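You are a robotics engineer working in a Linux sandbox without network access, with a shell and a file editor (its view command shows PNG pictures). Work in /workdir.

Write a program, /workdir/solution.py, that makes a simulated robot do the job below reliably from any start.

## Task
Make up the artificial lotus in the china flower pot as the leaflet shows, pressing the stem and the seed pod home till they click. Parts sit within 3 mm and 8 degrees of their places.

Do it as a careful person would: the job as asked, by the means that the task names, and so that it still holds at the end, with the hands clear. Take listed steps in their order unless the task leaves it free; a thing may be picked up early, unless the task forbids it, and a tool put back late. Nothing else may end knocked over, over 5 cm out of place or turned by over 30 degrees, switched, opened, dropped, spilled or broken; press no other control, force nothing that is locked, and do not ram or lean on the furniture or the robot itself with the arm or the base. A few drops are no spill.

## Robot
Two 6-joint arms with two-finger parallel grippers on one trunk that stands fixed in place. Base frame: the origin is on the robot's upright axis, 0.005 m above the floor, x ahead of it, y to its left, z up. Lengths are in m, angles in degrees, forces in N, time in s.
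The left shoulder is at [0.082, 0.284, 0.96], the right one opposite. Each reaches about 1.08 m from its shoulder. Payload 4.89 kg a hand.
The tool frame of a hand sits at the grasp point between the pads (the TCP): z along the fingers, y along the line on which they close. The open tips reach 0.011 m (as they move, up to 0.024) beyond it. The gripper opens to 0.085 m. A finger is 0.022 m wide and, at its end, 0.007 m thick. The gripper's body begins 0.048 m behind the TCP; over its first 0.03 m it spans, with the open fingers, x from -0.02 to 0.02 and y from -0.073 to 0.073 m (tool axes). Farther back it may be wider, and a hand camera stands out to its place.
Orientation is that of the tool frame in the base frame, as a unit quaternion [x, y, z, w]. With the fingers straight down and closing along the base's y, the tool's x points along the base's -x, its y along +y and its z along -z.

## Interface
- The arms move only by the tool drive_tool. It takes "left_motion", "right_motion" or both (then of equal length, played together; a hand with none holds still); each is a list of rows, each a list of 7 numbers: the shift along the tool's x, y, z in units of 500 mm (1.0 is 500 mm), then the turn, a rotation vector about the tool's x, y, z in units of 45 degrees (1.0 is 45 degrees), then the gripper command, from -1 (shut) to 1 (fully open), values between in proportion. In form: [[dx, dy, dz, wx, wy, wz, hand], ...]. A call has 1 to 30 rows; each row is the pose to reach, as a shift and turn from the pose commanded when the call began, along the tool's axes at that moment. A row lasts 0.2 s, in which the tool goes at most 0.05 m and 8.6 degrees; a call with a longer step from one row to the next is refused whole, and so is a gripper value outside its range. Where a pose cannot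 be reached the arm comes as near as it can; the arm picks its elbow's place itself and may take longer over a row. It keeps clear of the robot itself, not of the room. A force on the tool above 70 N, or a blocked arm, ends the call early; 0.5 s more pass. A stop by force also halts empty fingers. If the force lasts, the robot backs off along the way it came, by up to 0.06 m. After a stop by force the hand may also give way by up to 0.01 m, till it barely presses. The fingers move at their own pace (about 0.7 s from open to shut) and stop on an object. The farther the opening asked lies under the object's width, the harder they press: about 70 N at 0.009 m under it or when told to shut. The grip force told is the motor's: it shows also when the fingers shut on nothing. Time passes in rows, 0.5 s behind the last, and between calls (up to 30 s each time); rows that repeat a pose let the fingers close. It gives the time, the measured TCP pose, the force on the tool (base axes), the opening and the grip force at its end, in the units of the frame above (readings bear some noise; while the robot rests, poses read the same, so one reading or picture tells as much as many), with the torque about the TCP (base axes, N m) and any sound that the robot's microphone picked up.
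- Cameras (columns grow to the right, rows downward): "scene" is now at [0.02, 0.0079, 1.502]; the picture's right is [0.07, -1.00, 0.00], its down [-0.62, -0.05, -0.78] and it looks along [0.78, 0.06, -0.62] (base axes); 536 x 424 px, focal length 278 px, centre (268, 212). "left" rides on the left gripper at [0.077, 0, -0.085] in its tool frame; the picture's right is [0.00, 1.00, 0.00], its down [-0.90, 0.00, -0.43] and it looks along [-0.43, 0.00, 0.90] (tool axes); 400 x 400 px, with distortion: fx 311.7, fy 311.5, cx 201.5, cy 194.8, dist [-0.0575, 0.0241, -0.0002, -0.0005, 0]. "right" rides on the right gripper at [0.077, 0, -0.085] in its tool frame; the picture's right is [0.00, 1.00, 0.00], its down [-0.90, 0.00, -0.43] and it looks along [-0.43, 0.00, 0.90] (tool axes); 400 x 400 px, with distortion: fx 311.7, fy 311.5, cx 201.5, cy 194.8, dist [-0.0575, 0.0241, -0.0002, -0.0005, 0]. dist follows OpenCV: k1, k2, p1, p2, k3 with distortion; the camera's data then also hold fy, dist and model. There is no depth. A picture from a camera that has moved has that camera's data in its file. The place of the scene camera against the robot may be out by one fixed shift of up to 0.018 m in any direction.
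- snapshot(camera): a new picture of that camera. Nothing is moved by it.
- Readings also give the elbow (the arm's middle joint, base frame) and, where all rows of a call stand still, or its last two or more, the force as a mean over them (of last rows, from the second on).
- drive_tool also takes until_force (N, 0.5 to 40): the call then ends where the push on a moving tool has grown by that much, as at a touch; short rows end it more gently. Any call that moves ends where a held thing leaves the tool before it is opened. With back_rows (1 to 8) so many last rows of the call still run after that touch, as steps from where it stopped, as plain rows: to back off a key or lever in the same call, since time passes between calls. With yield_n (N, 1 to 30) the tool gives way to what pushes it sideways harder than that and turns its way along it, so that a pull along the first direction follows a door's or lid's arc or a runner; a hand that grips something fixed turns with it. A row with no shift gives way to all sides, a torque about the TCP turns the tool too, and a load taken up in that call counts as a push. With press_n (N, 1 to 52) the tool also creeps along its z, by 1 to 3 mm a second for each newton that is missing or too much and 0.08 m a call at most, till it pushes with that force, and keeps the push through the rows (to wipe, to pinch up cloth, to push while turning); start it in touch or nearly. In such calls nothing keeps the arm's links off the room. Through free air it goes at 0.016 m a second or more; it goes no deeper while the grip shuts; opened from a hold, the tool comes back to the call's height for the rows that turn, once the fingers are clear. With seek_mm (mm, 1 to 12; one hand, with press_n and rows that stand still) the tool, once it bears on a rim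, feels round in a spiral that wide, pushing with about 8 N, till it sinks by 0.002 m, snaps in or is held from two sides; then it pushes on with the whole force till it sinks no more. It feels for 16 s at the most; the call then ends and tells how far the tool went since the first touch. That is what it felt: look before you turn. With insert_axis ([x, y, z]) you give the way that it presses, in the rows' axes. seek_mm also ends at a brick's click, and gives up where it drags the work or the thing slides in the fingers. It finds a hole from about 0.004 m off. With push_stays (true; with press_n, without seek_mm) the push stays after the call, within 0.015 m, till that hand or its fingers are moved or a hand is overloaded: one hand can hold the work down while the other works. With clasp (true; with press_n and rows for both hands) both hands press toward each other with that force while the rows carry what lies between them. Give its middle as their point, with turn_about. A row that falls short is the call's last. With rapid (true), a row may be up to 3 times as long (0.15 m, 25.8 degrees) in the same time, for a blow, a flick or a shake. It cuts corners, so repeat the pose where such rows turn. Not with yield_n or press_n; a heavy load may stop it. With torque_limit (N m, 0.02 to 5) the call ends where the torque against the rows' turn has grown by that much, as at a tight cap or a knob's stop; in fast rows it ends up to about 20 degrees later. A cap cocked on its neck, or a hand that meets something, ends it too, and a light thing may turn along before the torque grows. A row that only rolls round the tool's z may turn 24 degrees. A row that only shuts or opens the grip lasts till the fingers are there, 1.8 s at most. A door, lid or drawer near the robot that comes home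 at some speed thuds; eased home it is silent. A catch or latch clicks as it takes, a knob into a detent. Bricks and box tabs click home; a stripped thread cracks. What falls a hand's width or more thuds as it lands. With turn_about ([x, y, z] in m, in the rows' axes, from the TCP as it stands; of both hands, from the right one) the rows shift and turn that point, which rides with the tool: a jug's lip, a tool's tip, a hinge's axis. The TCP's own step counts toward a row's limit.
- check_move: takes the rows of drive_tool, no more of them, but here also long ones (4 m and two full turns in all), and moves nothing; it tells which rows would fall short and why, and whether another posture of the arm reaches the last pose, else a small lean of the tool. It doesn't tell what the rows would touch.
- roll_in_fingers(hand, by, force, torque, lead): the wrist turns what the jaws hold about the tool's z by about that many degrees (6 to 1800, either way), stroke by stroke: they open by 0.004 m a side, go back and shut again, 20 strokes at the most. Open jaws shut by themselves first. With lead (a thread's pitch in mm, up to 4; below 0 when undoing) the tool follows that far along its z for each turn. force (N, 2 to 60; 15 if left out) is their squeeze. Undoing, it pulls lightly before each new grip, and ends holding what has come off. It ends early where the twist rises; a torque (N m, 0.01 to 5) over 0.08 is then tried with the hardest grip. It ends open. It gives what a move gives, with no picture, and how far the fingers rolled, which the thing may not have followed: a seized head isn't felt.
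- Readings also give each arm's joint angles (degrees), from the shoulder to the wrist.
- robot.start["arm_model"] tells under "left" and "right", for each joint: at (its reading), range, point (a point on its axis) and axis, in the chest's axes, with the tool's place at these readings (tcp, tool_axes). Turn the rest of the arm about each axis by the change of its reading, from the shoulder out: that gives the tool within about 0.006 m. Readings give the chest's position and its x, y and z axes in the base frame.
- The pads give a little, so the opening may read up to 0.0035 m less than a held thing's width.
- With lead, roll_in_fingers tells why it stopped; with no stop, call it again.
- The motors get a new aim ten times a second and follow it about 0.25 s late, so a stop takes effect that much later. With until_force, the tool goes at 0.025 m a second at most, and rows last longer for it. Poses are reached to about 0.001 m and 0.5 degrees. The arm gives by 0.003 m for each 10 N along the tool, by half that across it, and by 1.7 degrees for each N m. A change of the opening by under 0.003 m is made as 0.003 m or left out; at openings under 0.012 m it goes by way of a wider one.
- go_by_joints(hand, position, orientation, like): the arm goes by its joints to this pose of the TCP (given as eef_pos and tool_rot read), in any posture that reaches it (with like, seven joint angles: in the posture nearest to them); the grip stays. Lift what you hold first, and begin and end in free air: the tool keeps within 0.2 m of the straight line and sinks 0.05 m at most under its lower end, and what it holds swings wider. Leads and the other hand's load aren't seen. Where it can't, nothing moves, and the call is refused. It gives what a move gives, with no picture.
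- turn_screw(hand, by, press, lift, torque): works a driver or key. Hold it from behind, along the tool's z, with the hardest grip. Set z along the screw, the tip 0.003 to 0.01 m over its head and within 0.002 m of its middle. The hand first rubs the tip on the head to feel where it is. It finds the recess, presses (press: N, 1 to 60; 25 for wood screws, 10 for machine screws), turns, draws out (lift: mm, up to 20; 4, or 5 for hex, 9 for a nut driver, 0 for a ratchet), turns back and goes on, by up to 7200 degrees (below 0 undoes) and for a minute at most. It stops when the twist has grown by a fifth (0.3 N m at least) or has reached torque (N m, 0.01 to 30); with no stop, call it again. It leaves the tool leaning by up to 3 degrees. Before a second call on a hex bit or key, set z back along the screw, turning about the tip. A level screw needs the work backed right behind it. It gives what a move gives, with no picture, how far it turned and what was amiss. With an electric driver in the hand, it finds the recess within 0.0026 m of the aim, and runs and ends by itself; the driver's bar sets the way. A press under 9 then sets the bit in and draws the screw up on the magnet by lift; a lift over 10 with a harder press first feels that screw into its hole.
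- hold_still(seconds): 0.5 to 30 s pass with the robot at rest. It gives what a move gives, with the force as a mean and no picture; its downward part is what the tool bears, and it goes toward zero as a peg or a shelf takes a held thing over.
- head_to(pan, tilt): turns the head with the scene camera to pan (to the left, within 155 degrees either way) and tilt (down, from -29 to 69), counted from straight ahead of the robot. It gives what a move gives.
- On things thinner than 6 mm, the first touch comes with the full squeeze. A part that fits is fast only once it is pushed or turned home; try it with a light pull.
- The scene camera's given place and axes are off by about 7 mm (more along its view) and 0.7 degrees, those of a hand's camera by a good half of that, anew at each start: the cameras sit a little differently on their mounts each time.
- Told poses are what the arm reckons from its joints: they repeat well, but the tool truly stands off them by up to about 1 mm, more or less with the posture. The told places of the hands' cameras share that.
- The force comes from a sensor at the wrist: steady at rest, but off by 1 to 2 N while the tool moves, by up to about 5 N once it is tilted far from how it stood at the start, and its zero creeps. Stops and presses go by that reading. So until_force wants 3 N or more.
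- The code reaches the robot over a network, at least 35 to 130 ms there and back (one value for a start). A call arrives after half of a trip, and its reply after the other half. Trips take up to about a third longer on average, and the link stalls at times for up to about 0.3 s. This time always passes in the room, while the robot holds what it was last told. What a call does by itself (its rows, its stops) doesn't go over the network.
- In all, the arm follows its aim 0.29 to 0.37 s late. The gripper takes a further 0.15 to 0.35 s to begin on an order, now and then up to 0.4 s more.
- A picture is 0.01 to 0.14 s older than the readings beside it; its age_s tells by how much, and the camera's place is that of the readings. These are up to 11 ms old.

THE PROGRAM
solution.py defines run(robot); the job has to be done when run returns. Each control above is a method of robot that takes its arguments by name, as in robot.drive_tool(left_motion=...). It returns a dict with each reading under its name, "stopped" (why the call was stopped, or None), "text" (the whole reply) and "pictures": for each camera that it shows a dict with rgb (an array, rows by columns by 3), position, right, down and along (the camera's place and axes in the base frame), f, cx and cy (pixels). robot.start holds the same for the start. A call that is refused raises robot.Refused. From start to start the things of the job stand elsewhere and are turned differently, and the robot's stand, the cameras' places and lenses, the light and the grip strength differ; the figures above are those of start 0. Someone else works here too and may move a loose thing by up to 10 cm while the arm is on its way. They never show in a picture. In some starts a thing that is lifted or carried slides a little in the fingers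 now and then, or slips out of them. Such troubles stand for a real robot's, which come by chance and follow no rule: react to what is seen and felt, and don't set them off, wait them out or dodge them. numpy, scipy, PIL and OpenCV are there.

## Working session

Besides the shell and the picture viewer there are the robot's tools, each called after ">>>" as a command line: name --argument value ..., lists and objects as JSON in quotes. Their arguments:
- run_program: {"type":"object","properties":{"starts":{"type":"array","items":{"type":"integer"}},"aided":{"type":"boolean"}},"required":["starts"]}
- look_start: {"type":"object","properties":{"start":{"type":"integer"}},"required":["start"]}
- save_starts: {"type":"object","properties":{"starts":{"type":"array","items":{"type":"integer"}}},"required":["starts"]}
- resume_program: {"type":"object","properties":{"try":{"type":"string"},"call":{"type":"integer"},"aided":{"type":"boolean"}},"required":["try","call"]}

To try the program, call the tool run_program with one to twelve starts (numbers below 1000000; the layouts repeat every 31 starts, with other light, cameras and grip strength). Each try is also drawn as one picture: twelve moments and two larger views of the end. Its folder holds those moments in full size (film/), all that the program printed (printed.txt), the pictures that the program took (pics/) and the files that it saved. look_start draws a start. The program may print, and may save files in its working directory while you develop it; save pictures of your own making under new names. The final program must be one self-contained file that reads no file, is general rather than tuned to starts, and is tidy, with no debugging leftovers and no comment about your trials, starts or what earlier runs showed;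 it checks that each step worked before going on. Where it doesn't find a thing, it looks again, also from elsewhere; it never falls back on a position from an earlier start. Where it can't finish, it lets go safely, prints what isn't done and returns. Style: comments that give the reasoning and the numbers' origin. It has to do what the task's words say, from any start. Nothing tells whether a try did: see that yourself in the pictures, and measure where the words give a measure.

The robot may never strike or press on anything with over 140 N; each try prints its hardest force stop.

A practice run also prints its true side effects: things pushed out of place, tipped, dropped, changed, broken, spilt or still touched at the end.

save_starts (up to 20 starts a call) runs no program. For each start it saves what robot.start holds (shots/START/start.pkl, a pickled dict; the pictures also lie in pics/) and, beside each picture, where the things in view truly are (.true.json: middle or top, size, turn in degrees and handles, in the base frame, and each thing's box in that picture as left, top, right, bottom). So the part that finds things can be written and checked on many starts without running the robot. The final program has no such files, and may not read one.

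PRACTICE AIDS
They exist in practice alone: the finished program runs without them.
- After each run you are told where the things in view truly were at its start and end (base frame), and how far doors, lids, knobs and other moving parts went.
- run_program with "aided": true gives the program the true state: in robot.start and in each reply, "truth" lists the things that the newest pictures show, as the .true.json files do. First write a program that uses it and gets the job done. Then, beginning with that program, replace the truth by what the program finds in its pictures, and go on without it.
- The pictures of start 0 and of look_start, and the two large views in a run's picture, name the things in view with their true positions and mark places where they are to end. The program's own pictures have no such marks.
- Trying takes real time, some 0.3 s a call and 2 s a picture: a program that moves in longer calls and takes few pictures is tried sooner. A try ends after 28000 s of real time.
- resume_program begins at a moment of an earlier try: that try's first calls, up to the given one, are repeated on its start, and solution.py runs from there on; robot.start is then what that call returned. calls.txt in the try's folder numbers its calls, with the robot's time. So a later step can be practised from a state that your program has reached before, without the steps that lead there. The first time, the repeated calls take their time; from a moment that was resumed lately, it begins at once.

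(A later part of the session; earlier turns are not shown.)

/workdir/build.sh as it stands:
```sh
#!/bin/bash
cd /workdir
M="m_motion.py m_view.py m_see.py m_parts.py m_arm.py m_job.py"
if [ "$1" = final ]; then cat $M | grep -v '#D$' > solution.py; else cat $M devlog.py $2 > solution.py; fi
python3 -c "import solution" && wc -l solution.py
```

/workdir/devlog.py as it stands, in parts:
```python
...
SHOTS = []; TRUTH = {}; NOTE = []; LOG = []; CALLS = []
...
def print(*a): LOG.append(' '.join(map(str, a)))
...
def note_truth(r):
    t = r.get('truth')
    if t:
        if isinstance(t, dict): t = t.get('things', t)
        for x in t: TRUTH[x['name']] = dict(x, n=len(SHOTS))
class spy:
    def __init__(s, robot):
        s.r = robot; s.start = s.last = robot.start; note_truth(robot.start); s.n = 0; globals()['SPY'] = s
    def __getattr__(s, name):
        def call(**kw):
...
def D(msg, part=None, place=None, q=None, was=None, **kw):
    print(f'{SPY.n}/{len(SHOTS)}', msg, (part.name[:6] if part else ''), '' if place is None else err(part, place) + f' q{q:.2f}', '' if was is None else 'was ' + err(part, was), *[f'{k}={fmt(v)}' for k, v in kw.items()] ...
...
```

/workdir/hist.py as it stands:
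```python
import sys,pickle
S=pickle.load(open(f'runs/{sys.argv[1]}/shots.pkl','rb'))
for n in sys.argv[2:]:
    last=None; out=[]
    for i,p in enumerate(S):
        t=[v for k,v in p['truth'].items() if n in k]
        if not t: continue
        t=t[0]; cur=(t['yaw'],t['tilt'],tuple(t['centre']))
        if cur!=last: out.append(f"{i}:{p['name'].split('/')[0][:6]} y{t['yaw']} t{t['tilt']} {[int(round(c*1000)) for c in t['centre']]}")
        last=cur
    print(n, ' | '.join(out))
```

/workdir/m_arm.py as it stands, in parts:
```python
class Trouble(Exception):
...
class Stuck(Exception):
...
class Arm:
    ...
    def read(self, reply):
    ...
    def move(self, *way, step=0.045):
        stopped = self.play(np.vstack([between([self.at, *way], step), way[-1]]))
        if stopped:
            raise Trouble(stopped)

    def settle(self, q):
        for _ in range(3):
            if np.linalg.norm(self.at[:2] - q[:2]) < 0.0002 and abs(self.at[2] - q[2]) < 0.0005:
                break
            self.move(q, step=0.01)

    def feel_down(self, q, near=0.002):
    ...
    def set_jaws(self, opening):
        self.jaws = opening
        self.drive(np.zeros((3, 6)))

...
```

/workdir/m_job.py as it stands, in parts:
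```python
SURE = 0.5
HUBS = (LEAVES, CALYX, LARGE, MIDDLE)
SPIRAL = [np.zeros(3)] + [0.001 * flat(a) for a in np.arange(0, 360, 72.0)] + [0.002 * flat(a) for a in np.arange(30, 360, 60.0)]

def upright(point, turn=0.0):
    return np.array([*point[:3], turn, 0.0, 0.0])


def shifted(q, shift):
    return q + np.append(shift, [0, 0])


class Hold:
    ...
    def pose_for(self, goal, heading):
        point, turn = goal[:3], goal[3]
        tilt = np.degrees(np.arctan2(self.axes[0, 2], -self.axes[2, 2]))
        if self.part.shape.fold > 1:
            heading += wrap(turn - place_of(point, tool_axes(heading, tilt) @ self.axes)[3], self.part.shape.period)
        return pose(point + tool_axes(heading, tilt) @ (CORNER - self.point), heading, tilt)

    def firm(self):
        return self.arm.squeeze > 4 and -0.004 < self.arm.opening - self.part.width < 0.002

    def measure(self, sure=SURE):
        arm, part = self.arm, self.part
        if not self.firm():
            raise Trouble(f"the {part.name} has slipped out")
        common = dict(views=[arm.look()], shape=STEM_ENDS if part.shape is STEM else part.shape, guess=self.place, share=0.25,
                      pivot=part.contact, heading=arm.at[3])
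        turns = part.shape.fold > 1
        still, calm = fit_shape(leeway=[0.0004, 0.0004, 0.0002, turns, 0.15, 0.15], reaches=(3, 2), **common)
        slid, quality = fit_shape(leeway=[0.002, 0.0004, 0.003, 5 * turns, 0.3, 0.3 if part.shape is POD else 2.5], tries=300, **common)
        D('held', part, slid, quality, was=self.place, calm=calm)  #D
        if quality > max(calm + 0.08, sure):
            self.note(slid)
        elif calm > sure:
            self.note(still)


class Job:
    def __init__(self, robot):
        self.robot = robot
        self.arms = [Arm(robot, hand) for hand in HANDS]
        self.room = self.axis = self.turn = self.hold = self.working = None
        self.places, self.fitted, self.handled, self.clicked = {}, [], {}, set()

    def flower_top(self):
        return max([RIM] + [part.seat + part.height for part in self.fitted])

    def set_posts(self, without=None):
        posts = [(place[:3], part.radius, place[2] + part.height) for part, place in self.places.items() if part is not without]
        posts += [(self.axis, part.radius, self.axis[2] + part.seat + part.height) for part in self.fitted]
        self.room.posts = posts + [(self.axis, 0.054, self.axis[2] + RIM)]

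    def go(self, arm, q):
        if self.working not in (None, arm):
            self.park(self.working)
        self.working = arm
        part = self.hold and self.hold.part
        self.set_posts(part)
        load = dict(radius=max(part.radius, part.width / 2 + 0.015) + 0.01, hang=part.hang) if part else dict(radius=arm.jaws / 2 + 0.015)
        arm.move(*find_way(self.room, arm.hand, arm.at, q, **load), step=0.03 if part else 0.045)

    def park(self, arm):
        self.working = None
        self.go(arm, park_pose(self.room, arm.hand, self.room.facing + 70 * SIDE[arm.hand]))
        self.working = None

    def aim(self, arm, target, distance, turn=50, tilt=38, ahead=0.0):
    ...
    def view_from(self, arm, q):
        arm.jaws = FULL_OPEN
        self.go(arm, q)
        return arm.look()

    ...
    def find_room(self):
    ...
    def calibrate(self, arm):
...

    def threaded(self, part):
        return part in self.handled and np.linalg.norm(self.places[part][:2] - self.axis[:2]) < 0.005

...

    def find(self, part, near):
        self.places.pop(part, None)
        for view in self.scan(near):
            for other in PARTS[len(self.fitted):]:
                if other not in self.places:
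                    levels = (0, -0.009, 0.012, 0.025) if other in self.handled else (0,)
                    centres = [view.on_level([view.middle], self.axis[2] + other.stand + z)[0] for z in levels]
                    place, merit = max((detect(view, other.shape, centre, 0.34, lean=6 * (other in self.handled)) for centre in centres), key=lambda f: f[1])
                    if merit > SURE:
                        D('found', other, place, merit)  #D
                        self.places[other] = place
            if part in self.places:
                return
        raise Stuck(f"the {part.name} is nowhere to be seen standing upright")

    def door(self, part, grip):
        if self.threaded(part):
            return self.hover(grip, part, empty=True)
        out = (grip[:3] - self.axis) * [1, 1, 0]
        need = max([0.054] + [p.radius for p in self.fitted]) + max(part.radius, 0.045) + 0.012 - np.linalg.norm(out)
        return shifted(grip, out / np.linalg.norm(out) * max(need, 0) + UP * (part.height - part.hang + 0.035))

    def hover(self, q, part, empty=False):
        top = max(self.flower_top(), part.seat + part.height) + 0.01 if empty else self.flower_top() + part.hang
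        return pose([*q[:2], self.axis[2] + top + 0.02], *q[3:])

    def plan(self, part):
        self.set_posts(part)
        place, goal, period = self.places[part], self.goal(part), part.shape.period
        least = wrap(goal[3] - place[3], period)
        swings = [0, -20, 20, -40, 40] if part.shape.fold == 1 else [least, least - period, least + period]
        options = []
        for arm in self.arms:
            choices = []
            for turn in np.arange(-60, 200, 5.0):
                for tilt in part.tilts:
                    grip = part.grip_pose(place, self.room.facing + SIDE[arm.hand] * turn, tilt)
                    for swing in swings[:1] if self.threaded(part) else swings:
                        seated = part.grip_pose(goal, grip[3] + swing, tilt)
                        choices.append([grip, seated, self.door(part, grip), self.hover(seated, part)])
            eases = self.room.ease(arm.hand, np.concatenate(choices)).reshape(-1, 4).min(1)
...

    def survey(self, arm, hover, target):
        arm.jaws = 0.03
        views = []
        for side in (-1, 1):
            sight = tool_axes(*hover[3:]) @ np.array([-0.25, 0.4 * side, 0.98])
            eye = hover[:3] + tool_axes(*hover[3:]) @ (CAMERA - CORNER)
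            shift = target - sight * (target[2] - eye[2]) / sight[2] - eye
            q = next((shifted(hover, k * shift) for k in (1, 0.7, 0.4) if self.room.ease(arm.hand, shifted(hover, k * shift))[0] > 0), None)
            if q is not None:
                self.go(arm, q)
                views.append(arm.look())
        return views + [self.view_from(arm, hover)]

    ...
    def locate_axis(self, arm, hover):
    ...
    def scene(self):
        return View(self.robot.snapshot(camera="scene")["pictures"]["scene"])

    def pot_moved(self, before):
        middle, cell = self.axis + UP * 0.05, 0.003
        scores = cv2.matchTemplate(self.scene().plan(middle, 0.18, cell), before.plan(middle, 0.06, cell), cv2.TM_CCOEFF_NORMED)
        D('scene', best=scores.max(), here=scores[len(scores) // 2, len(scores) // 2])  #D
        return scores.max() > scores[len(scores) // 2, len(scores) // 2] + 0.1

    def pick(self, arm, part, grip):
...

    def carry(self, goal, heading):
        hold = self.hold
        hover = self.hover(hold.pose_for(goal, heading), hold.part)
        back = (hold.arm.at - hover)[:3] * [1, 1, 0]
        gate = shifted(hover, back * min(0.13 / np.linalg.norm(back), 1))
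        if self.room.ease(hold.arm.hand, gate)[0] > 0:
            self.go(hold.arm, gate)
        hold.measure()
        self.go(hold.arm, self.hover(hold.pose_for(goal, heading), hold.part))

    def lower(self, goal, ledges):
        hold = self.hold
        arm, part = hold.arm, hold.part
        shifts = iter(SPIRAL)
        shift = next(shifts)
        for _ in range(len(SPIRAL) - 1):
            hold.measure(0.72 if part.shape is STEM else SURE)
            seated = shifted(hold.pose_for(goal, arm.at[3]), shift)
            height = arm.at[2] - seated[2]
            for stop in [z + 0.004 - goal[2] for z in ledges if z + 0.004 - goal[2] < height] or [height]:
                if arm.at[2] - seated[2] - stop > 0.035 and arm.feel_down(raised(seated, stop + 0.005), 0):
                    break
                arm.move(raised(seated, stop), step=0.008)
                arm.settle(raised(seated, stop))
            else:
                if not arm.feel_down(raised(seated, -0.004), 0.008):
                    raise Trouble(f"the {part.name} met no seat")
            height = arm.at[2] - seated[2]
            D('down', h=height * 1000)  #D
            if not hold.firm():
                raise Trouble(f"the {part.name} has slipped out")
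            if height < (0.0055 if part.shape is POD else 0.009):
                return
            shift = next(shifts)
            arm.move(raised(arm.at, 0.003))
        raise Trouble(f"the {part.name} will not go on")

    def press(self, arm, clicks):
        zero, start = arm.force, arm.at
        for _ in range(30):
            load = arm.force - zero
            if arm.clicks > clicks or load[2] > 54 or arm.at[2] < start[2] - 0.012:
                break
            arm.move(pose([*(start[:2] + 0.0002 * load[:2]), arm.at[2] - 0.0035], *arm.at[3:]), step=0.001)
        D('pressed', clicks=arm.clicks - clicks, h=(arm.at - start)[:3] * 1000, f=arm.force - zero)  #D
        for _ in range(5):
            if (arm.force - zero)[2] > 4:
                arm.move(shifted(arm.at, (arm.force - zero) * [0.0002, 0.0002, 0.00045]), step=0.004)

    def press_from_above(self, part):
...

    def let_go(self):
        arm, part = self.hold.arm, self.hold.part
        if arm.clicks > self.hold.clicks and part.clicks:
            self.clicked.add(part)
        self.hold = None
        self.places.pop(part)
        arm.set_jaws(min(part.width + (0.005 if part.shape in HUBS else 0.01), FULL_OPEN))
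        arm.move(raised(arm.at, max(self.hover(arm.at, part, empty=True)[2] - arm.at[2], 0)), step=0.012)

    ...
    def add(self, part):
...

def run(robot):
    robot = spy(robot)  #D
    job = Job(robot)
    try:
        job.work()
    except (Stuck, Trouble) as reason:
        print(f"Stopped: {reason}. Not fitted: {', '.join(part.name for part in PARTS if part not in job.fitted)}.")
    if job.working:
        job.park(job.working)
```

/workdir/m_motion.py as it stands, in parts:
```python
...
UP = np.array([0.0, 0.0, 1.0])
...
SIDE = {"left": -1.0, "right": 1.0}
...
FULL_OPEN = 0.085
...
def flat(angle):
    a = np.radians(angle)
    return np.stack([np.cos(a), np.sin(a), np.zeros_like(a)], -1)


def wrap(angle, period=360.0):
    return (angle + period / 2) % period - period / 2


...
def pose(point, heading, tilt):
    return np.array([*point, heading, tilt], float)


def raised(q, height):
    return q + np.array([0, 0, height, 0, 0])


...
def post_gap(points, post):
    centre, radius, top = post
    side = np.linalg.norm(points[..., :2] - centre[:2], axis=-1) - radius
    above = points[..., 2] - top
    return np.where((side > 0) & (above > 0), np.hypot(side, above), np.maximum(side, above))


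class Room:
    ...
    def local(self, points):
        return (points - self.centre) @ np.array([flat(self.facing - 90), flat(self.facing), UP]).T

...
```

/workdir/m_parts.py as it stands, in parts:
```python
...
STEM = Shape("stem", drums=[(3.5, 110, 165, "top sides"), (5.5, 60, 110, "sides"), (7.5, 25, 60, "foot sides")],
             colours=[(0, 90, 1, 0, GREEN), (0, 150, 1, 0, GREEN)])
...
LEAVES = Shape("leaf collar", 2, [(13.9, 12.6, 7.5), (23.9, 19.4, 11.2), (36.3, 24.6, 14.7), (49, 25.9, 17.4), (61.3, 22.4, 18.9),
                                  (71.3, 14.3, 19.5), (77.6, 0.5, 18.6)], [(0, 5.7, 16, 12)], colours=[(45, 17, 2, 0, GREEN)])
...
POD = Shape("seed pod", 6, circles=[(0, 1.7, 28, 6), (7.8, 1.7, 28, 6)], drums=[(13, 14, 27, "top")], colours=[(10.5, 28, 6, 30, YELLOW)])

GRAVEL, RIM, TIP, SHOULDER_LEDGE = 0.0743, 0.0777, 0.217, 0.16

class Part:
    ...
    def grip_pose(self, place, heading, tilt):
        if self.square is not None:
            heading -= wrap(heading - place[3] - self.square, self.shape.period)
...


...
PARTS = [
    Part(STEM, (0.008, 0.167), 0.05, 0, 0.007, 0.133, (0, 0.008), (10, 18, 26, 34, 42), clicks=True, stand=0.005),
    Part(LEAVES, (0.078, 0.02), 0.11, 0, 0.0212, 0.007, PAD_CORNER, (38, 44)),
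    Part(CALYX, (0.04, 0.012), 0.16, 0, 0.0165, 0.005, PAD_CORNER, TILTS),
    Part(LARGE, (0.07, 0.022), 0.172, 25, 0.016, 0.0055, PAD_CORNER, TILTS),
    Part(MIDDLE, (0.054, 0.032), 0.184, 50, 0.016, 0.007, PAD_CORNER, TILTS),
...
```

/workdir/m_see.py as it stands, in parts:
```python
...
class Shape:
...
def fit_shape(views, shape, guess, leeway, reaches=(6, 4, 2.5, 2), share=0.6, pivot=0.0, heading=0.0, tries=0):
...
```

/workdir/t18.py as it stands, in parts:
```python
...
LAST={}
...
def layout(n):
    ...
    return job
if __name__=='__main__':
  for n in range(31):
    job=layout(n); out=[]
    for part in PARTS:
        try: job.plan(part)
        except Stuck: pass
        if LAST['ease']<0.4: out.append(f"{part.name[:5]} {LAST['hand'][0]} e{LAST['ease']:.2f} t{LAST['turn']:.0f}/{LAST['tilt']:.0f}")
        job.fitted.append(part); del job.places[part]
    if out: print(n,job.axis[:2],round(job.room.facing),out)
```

```bash
cd /workdir && grep "^18[89]\|^19[0-3]" runs/018_start15/forces.txt | cut -c1-130; grep "^18[89]\|^19[0-2]" runs/018_start15/calls.txt; python3 hist.py 018_start15 large | cut -c1-300; for r in runs/01[12]_start[34]; do echo $r; grep -B4 -A1 -m1 'left the tool\|slipped' $r/printed.txt | cut -c1-150; done; python3 hist.py 011_start3 small; python3 hist.py 011_start4 large
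```

```text
188 fit/pick/feel_down at=[1020.8 -246.8 752.1] f=[-1.9 0.2 0.0] m=[9.0 -25.0 -23.0] o=17.9 STOP
189 add/fit/pick/set_jaws at=[1020.7 -246.9 752.0] f=[-1.5 0.1 -0.8] m=[8.0 -22.0 -20.0] o=16.1 
190 add/fit/move at=[1020.9 -246.8 804.1] f=[-2.0 0.0 -1.4] m=[14.0 -28.0 -23.0] o=16.1 
191 carry/go/move at=[914.5 -154.3 988.8] f=[-1.6 -0.2 -1.2] m=[16.0 -27.0 -14.0] o=9.9 STOP
192 add/free_hand/let_go/set_jaws at=[914.5 -154.4 988.7] f=[-1.2 -0.5 -0.9] m=[17.0 -21.0 -11.0] o=21.2 
193 free_hand/let_go/move at=[914.5 -154.4 994.0] f=[-1.6 -0.2 -1.3] m=[15.0 -25.0 -15.0] o=21.2 
188 276.2 s drive_tool
189 278.1 s drive_tool
190 280.4 s drive_tool
191 283.4 s drive_tool
192 285.1 s drive_tool
large 0:view_f y-88.0 t0 [1021, -246, 758] | 64:survey y-106.0 t0 [916, -201, 758] | 76:measur y-101.0 t0 [877, -56, 995] | 77:pot_mo y-101.0 t1 [845, 69, 994] | 79:survey y-101.0 t0 [844, 69, 930]
runs/012_start3
238/81 touch    touched=True z=9.53 f=[-1.8 0.2 1.4] off=[0.3 -0.6] o=18.40
239/81 grip small  [0.4 0.4 -0.6 0.4 0.0 0.0] t0 q0.00  o=15.70 sq=19.20 f=[-2.5 0.4 1.9]
241/82 held lift small  [-0.1 -0.3 0.7 -0.0 0.1 0.5] t2 q0.70 was [-0.4 0.0 1.0 -3.1 0.1 0.4] t2
  !! 242 heard: thud
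  !! 242 stopped in row 7 (right hand): the held thing left the tool; the commanded pose is now the measured one
TROUBLE stopped in row 7 (right hand): the held thing left the tool; the commanded pose is now the measured one
runs/012_start4
164/56 close large  [-0.3 0.0 -0.6 0.2 0.0 0.0] t0 q1.00 
168/56 touch    touched=True z=6.33 f=[-1.7 0.4 2.9] off=[0.6 0.2]
169/56 grip large  [-0.3 0.0 -0.6 0.2 0.0 0.0] t0 q0.00  o=15.60 sq=38.60 f=[-1.7 0.2 1.8]
171/57 held lift large  [0.0 0.1 0.0 -0.1 0.7 0.8] t1 q0.83 was [0.0 0.6 0.2 0.2 0.5 0.7] t1
  !! 172 stopped in row 5 (right hand): the held thing left the tool; the commanded pose is now the measured one
TROUBLE stopped in row 5 (right hand): the held thing left the tool; the commanded pose is now the measured oneTraceback (most recent call last):
  File "/workdir/hist.py", line 2, in <module>
    S=pickle.load(open(f'runs/{sys.argv[1]}/shots.pkl','rb'))
                  ~~~~^^^^^^^^^^^^^^^^^^^^^^^^^^^^^^^^^^^^^^
FileNotFoundError: [Errno 2] No such file or directory: 'runs/011_start3/shots.pkl'
Traceback (most recent call last):
  File "/workdir/hist.py", line 2, in <module>
    S=pickle.load(open(f'runs/{sys.argv[1]}/shots.pkl','rb'))
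                  ~~~~^^^^^^^^^^^^^^^^^^^^^^^^^^^^^^^^^^^^^^
FileNotFoundError: [Errno 2] No such file or directory: 'runs/011_start4/shots.pkl'
```

```bash
cd /workdir && python3 - <<'E'
s=open('m_job.py').read()
def rep(a,b,new):
    global s
    i=s.index(a); j=s.index(b,i) if b else len(s)
    s=s[:i]+new+s[j:]
s=s.replace("    def measure(self, sure=SURE):","    def measure(self):").replace("max(calm + 0.08, sure)","max(calm + 0.08, SURE)").replace("calm > sure","calm > SURE")
rep("    def flower_top(self):","    def go(self",'''    def set_posts(self, without=None, fitted=None):
        fitted = fitted or self.fitted
        posts = [(place[:3], part.radius, place[2] + part.height) for part, place in self.places.items() if part not in (without, *fitted)]
        posts += [(self.axis, part.radius, self.axis[2] + part.seat + part.height) for part in fitted]
        self.room.posts = posts + [(self.axis, POT_RADIUS, self.axis[2] + RIM)]

''')
rep("    def threaded(self","    def find(self, part, near)",'''    def on_axis(self, place):
        return np.linalg.norm(place[:2] - self.axis[:2]) < 0.03

    def sits_right(self, part):
        error = self.places[part] - self.goal(part)
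        if part in self.clicked or part.shape is STEM:
            return part in self.clicked
        return np.linalg.norm(error[:3]) < 0.005 and abs(wrap(error[3], part.shape.period)) < 3

    def find_on_stem(self, part):
        arm, seated = self.handled[part]
        views = self.survey(arm, self.door(part, seated), self.axis + UP * (TIP - 0.01))
        levels = [0, SHOULDER_LEDGE - part.seat] if part.shape is LEAVES else [0]
        shape = Shape("stem", drums=[(3.5, 135, 165, "top sides")]) if part.shape is STEM else part.shape
        place, quality = max((fit_shape(views, shape, self.goal(part) + [0, 0, z, 0, 0, 0], [0.001, 0.001, 0.001, 15, 0, 0], tries=30)
                              for z in levels), key=lambda f: f[1])
        D('CHECK', part, place, quality, off=(place - self.goal(part))[:3] * 1000, turn=wrap(place[3] - self.goal(part)[3], part.shape.period))  #D
        if quality > 0.4 or part in self.clicked:
            self.places[part] = place
        return part in self.places

''')
rep("    def door(self","    def survey(self",'''    def door(self, part, grip):
        if self.on_axis(grip):
            return pose([*grip[:2], self.axis[2] + max(TIP, part.seat + part.height) + 0.03], *grip[3:])
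        out = (grip[:3] - self.axis) * [1, 1, 0]
        need = max([POT_RADIUS] + [p.radius for p in self.fitted]) + max(part.radius, 0.045) + 0.012 - np.linalg.norm(out)
        return shifted(grip, out / np.linalg.norm(out) * max(need, 0) + UP * (part.height - part.hang + 0.035))

    def plan(self, part, place, goal, fitted=None):
        self.set_posts(part, fitted)
        period = part.shape.period
        least = wrap(goal[3] - place[3], period)
        swings = [0, -20, 20, -40, 40] if part.shape.fold == 1 else [least, least - period, least + period]
        options = []
        for arm in self.arms:
            headings = {round(part.grip_pose(place, self.room.facing + SIDE[arm.hand] * turn, 0.0)[3], 3) for turn in np.arange(-60, 200, 5.0)}
            pairs = [(part.grip_pose(place, heading, tilt), part.grip_pose(goal, heading + swing, tilt))
                     for heading in headings for tilt in part.tilts for swing in (swings[:1] if self.on_axis(place) else swings)]
            poses = [q for pair in pairs for grip in pair for q in (grip, self.door(part, grip))]
            for ease, (grip, seated) in zip(self.room.ease(arm.hand, poses).reshape(-1, 4).min(1), pairs):
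                cost = (-300 * min(ease, 0.5) + 0.2 * abs(SIDE[arm.hand] * (grip[3] - self.room.facing) - 55) + abs(grip[4] - part.tilts[0])
                        + 0.4 * abs(seated[3] - grip[3]) + 30 * SIDE[arm.hand] * place[1])
                options.append((cost, Plan(ease, arm, grip, seated)))
        return min(options, key=lambda option: option[0])[1]

''')
s=s.replace("def upright(point","Plan = namedtuple(\"Plan\", \"ease arm grip seated\")\n\n\ndef upright(point",1)
rep("    def carry(self","    def press(self",'''    def carry(self, goal, heading):
        hold = self.hold
        arm, part = hold.arm, hold.part
        if part.shape is STEM and self.on_axis(goal):
            door = self.door(part, hold.pose_for(goal, heading))
            back = (self.places[part] - goal)[:3] * [1, 1, 0]
            gates = [shifted(door, 0.13 * way) for way in (back / np.linalg.norm(back), -flat(self.room.facing))]
            self.go(arm, gates[int(self.room.ease(arm.hand, gates[0])[0] < 0)])
            hold.measure()
        self.go(arm, self.door(part, hold.pose_for(goal, heading)))

    def lower(self, goal):
        hold = self.hold
        arm, part = hold.arm, hold.part
        if not self.on_axis(goal):
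            ledges = [0.027 if part.shape is STEM else 0.012]
        else:
            ledges = np.array([GRAVEL] if part.shape is STEM else [TIP, SHOULDER_LEDGE] if part.shape is LEAVES else [TIP]) - part.seat
        for shift in SPIRAL:
            if not (part.shape is STEM and self.on_axis(goal)):
                hold.measure()
            seated = shifted(hold.pose_for(goal, arm.at[3]), shift)
            height = arm.at[2] - seated[2]
            for stop in [z + 0.004 for z in ledges if z + 0.004 < height] or [height]:
                if stop < ledges[0] - 0.03 < arm.at[2] - seated[2] and arm.feel_down(raised(seated, stop + 0.005), 0):
                    break
                arm.move(raised(seated, stop), step=0.008)
                arm.settle(raised(seated, stop))
            else:
                if not arm.feel_down(raised(seated, -0.004), 0.008):
                    raise Trouble(f"the {part.name} met no seat")
            D('down', h=(arm.at[2] - seated[2]) * 1000)  #D
            if not hold.firm():
                raise Trouble(f"the {part.name} has slipped out")
            if arm.at[2] - seated[2] < (0.0055 if part.shape is POD else 0.009):
                return True
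            arm.move(raised(arm.at, 0.003))
        arm.move(self.door(part, seated), step=0.006)
        return False

''')
rep("    def let_go(self","def run(robot)",'''    def rise(self, arm, part):
        top = self.door(part, arm.at)[2] if self.on_axis(arm.at) else self.axis[2] + part.height + 0.04
        arm.move(raised(arm.at, max(top - arm.at[2], 0)), step=0.008)

    def let_go(self):
        arm, part = self.hold.arm, self.hold.part
        if part.clicks and arm.clicks > self.hold.clicks and self.on_axis(arm.at):
            self.clicked.add(part)
        self.hold = None
        del self.places[part]
        arm.set_jaws(min(part.width + (0.005 if part.shape in HUBS else 0.01), FULL_OPEN))
        self.rise(arm, part)

    def free_hand(self):
        hold = self.hold
        if hold and hold.firm() and not self.on_axis(self.places[hold.part]):
            home = upright(self.places[hold.part], self.places[hold.part][3])
            try:
                self.rise(hold.arm, hold.part)
                self.carry(home, hold.heading)
                self.lower(home)
            except Trouble as trouble:
                print(f"While putting it back: {trouble}.")
        if hold:
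            self.let_go()

    def take(self, part, plan):
        self.pick(plan.arm, part, plan.grip)
        self.handled[part] = plan.arm, plan.seated
        if self.on_axis(plan.grip):
            plan.arm.move(raised(plan.arm.at, 0.002))
        else:
            plan.arm.move(raised(plan.arm.at, 0.03 if part.shape is STEM else 0.015), self.door(part, plan.arm.at), step=0.008)

    def bring_within_reach(self, part):
        place, earlier = self.places[part], PARTS[:PARTS.index(part)]
        best = self.plan(part, place, self.goal(part), earlier).ease
        if best > 0.1 or part.shape is STEM or self.on_axis(place):
            return False
        spots = [self.room.centre + x * flat(self.room.facing - 90) + y * flat(self.room.facing)
                 for x in np.arange(-0.32, 0.33, 0.04) for y in np.arange(-0.12, 0.13, 0.04)]
        self.set_posts(part)
        spots = [upright(spot, place[3]) for spot in spots if min(post_gap(spot, post) for post in self.room.posts) > part.radius + 0.03]
        for spot in sorted(spots, key=lambda spot: np.linalg.norm(spot[:2])):
            plan = self.plan(part, place, spot)
            if plan.ease > 0.1 and self.plan(part, spot, self.goal(part), earlier).ease > 0.3:
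                D('relocate ' + part.name, hand=plan.arm.hand, ease=plan.ease, to=self.room.local(spot[:3]) * 1000)  #D
                self.take(part, plan)
                self.carry(spot, plan.seated[3])
                if not self.lower(spot):
                    raise Trouble(f"the {part.name} could not be set down")
                self.let_go()
                return True
        return False

    def fit(self, part):
        plan = self.plan(part, self.places[part], self.goal(part))
        D('plan ' + part.name, hand=plan.arm.hand, ease=plan.ease, turn=SIDE[plan.arm.hand] * (plan.grip[3] - self.room.facing), tilt=plan.grip[4], swing=plan.seated[3] - plan.grip[3])  #D
        if plan.ease < -0.15:
            raise Stuck(f"the {part.name} is out of reach")
        if self.on_axis(plan.grip):
            self.take(part, plan)
            seated = self.lower(self.goal(part))
        else:
            self.locate_axis(plan.arm, self.door(part, plan.seated))
            before = self.scene()
            self.take(part, plan)
            for _ in range(3):
                self.carry(self.goal(part), plan.seated[3])
                if self.pot_moved(before):
                    raise Trouble("the pot has been moved")
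                seated = self.lower(self.goal(part))
                if seated:
                    break
        if not seated:
            raise Trouble(f"the {part.name} will not go on")
        if part.shape is STEM:
            self.press(plan.arm, self.hold.clicks)
        self.let_go()

    def leaves_turn(self):
        goal = self.goal(PARTS[1])
        for arm in sorted(self.arms, key=lambda a: a is not self.working):
            for turn in (30, 70):
                q = self.aim(arm, goal[:3] + UP * 0.015, 0.2, turn, 65, 0.13)
                if q is not None:
                    view = self.view_from(arm, q)
                    place, quality = max((fit_shape([view], LEAVES, goal + [0, 0, 0, off, 0, 0], [0.001, 0.001, 0.001, 5, 0, 0], share=0.4)
                                          for off in np.arange(-88, 90, 8.0)), key=lambda f: f[1])
                    D('leaves', PARTS[1], place, quality, off=wrap(place[3] - goal[3], 180), tilt=q[4])  #D
                    if quality > 0.4:
                        return wrap(place[3] - goal[3], 180)
        raise Trouble("the leaves cannot be made out")

    def straighten_leaves(self):
        off = self.leaves_turn()
        if abs(off) < 4:
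            return False
        self.set_posts(fitted=[part for part in self.fitted if part.shape is STEM])
        options = []
        for arm in self.arms:
            for tilt in (58, 66):
                rough = self.room.facing + 90 * SIDE[arm.hand]
                home = rough + wrap(self.turn - rough, 180)
                way = [(0.15, home + off), *((0.048, home + k * off) for k in np.linspace(1, 0, 7)), (0.15, home)]
                way = np.array([pose(self.axis + UP * 0.114 - radius * flat(heading), heading, tilt) for radius, heading in way])
                options.append((min(self.room.ease(arm.hand, way).min(), 0.5) + 0.1 * (arm is self.working), arm, way))
        _, arm, way = max(options, key=lambda option: option[0])
        D('straighten', hand=arm.hand, off=off)  #D
        arm.jaws = 0.072
        self.go(arm, way[0])
        arm.move(way[1], step=0.012)
        arm.set_jaws(0.0535)
        arm.move(*way[2:-1], step=0.002)
        arm.set_jaws(0.072)
        arm.move(way[-1], step=0.012)
        return True

    def know(self, part):
        if part not in self.places:
            near = self.working.at
            if not (part in self.handled and self.find_on_stem(part)):
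                self.find(part, near)

    def prepare(self, part):
        self.know(part)
        return self.bring_within_reach(part)

    def advance(self, part):
        self.know(part)
        if not self.sits_right(part):
            if not self.bring_within_reach(part):
                self.fit(part)
        elif part.clicks and part not in self.clicked:
            self.press_from_above(part)
        else:
            return False
        return True

    def repeat(self, step, *arguments):
        for _ in range(10):
            try:
                if not step(*arguments):
                    return True
            except Trouble as trouble:
                print(f"Trying again: {trouble}.")
                self.free_hand()
        return False

    def work(self):
        self.find_room()
        for arm in self.arms:
            self.park(arm)
        for arm in self.arms:
            self.calibrate(arm)
        for part, place in self.places.items():
            place[2] = self.axis[2] + part.stand
        for part in PARTS:
            self.know(part)
        for part in PARTS:
            self.repeat(self.prepare, part)
        for part in PARTS:
            if not self.repeat(self.advance, part):
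                raise Stuck(f"the {part.name} could not be fitted")
            self.fitted.append(part)
            del self.places[part]
            if len(self.fitted) > 2 and not self.repeat(self.straighten_leaves):
                print("The leaves could not be straightened.")


''')
open('m_job.py','w').write(s)
s=open('m_motion.py').read()
s="from collections import namedtuple\n\n"+s
open('m_motion.py','w').write(s)
s=open('m_parts.py').read()
s=s.replace("GRAVEL, RIM, TIP, SHOULDER_LEDGE = 0.0743, 0.0777, 0.217, 0.16","GRAVEL, RIM, TIP, SHOULDER_LEDGE, POT_RADIUS = 0.0743, 0.0777, 0.217, 0.16, 0.054")
open('m_parts.py','w').write(s)
s=open('t18.py').read()
s=s[:s.index("if __name__")]+'''
if __name__=='__main__':
  for n in range(31):
    job=layout(n); out=[]
    for k,part in enumerate(PARTS):
        p=job.plan(part,job.places[part],job.goal(part),PARTS[:k])
        if p.ease<.4 or k==1: out.append(f"{part.name[:5]} {p.arm.hand[0]} e{p.ease:.2f} t{SIDE[p.arm.hand]*(p.grip[3]-job.room.facing):.0f}/{p.grip[4]:.0f}")
        if p.ease<.1:
            try: job.bring_within_reach(part)
            except AttributeError: out.append(str(LAST))
    print(n,*out,end=' | ')
'''
open('t18.py','w').write(s)
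E
time python3 t18.py; ./build.sh
```

```text
0 leaf  l e0.69 t45/38 | 1 leaf  l e0.78 t50/38 | 2 leaf  l e0.66 t30/38 | 3 leaf  l e0.77 t35/38 | 4 leaf  l e0.52 t55/38 | 5 leaf  l e0.63 t40/38 | 6 leaf  l e0.65 t55/38 | 7 leaf  l e0.64 t40/38 | 8 leaf  l e0.78 t155/38 | 9 leaf  l e0.78 t40/38 | 10 leaf  l e0.78 t55/38 | 11 leaf  l e0.78 t40/38 | 12 leaf  l e0.50 t30/38 | 13 leaf  r e0.78 t55/38 | 14 leaf  r e0.50 t60/38 | 15 leaf  r e0.78 t55/38 | 16 leaf  l e0.78 t35/38 | 17 leaf  l e0.53 t30/38 | 18 leaf  l e0.53 t30/38 | 19 leaf  l e0.66 t150/38 | 20 leaf  l e0.64 t55/38 | 21 leaf  l e0.58 t35/38 small r e0.34 t60/52 | 22 leaf  l e0.59 t50/38 | 23 leaf  l e0.66 t50/38 | 24 leaf  l e0.53 t55/38 | 25 leaf  l e0.78 t55/38 | 26 leaf  l e0.73 t35/38 | 27 leaf  l e0.61 t45/38 small r e-1.08 t60/52 {'hand': 'left', 'ease': np.float64(0.9739133424708465), 'to': array([ 280., -120.,    0.])} | 28 leaf  l e0.52 t150/38 | 29 leaf  l e0.57 t55/38 | 30 leaf  l e0.77 t35/38 | 1228 solution.py
real	0m40.260s
user	0m40.048s
sys	0m0.307s
```

```bash
cd /workdir && python3 - <<'E'
s=open('m_job.py').read()
s=s.replace("key=lambda spot: np.linalg.norm(spot[:2]))","key=lambda spot: np.linalg.norm((spot - place)[:2]))")
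s=s.replace("self.room.posts = posts + [(self.axis, POT_RADIUS, self.axis[2] + RIM)]","self.room.posts = posts + [(self.axis, POT_RADIUS, self.axis[2] + RIM)] + self.holder")
s=s.replace("self.places, self.fitted, self.handled, self.clicked = {}, [], {}, set()","self.places, self.fitted, self.handled, self.clicked, self.holder = {}, [], {}, set(), []")
s=s.replace("""            self.know(part)
        for part in PARTS:
            self.repeat(""","""            self.know(part)
        self.holder = [(self.places[PARTS[0]][:3], 0.025, self.axis[2] + 0.03)]
        for part in PARTS:
            self.repeat(""")
open('m_job.py','w').write(s)
s=open('devlog.py').read()
s=s.replace("        for x in t: TRUTH[x['name']] = dict(x, n=len(SHOTS))","""        for x in t:
            o = TRUTH.get(x['name'])
            if o and abs(o['centre'][2] - x['centre'][2]) < .012 and abs(x['foot_top_z'][0] - TRUTH.get('china flower pot', x)['foot_top_z'][0]) < .015 and np.hypot(*np.subtract(o['centre'], x['centre'])[:2]) > .004: NOTE.append(f"moved {x['name']} {np.hypot(*np.subtract(o['centre'], x['centre'])[:2]):.3f} @{len(SHOTS)}")
            if x['name'] == 'china flower pot' and x['tilt'] > 0: NOTE.append(f"pot tilt {x['tilt']} @{len(SHOTS)}")
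            TRUTH[x['name']] = dict(x, n=len(SHOTS))""")
open('devlog.py','w').write(s)
E
./build.sh
```

```text
1233 solution.py
```

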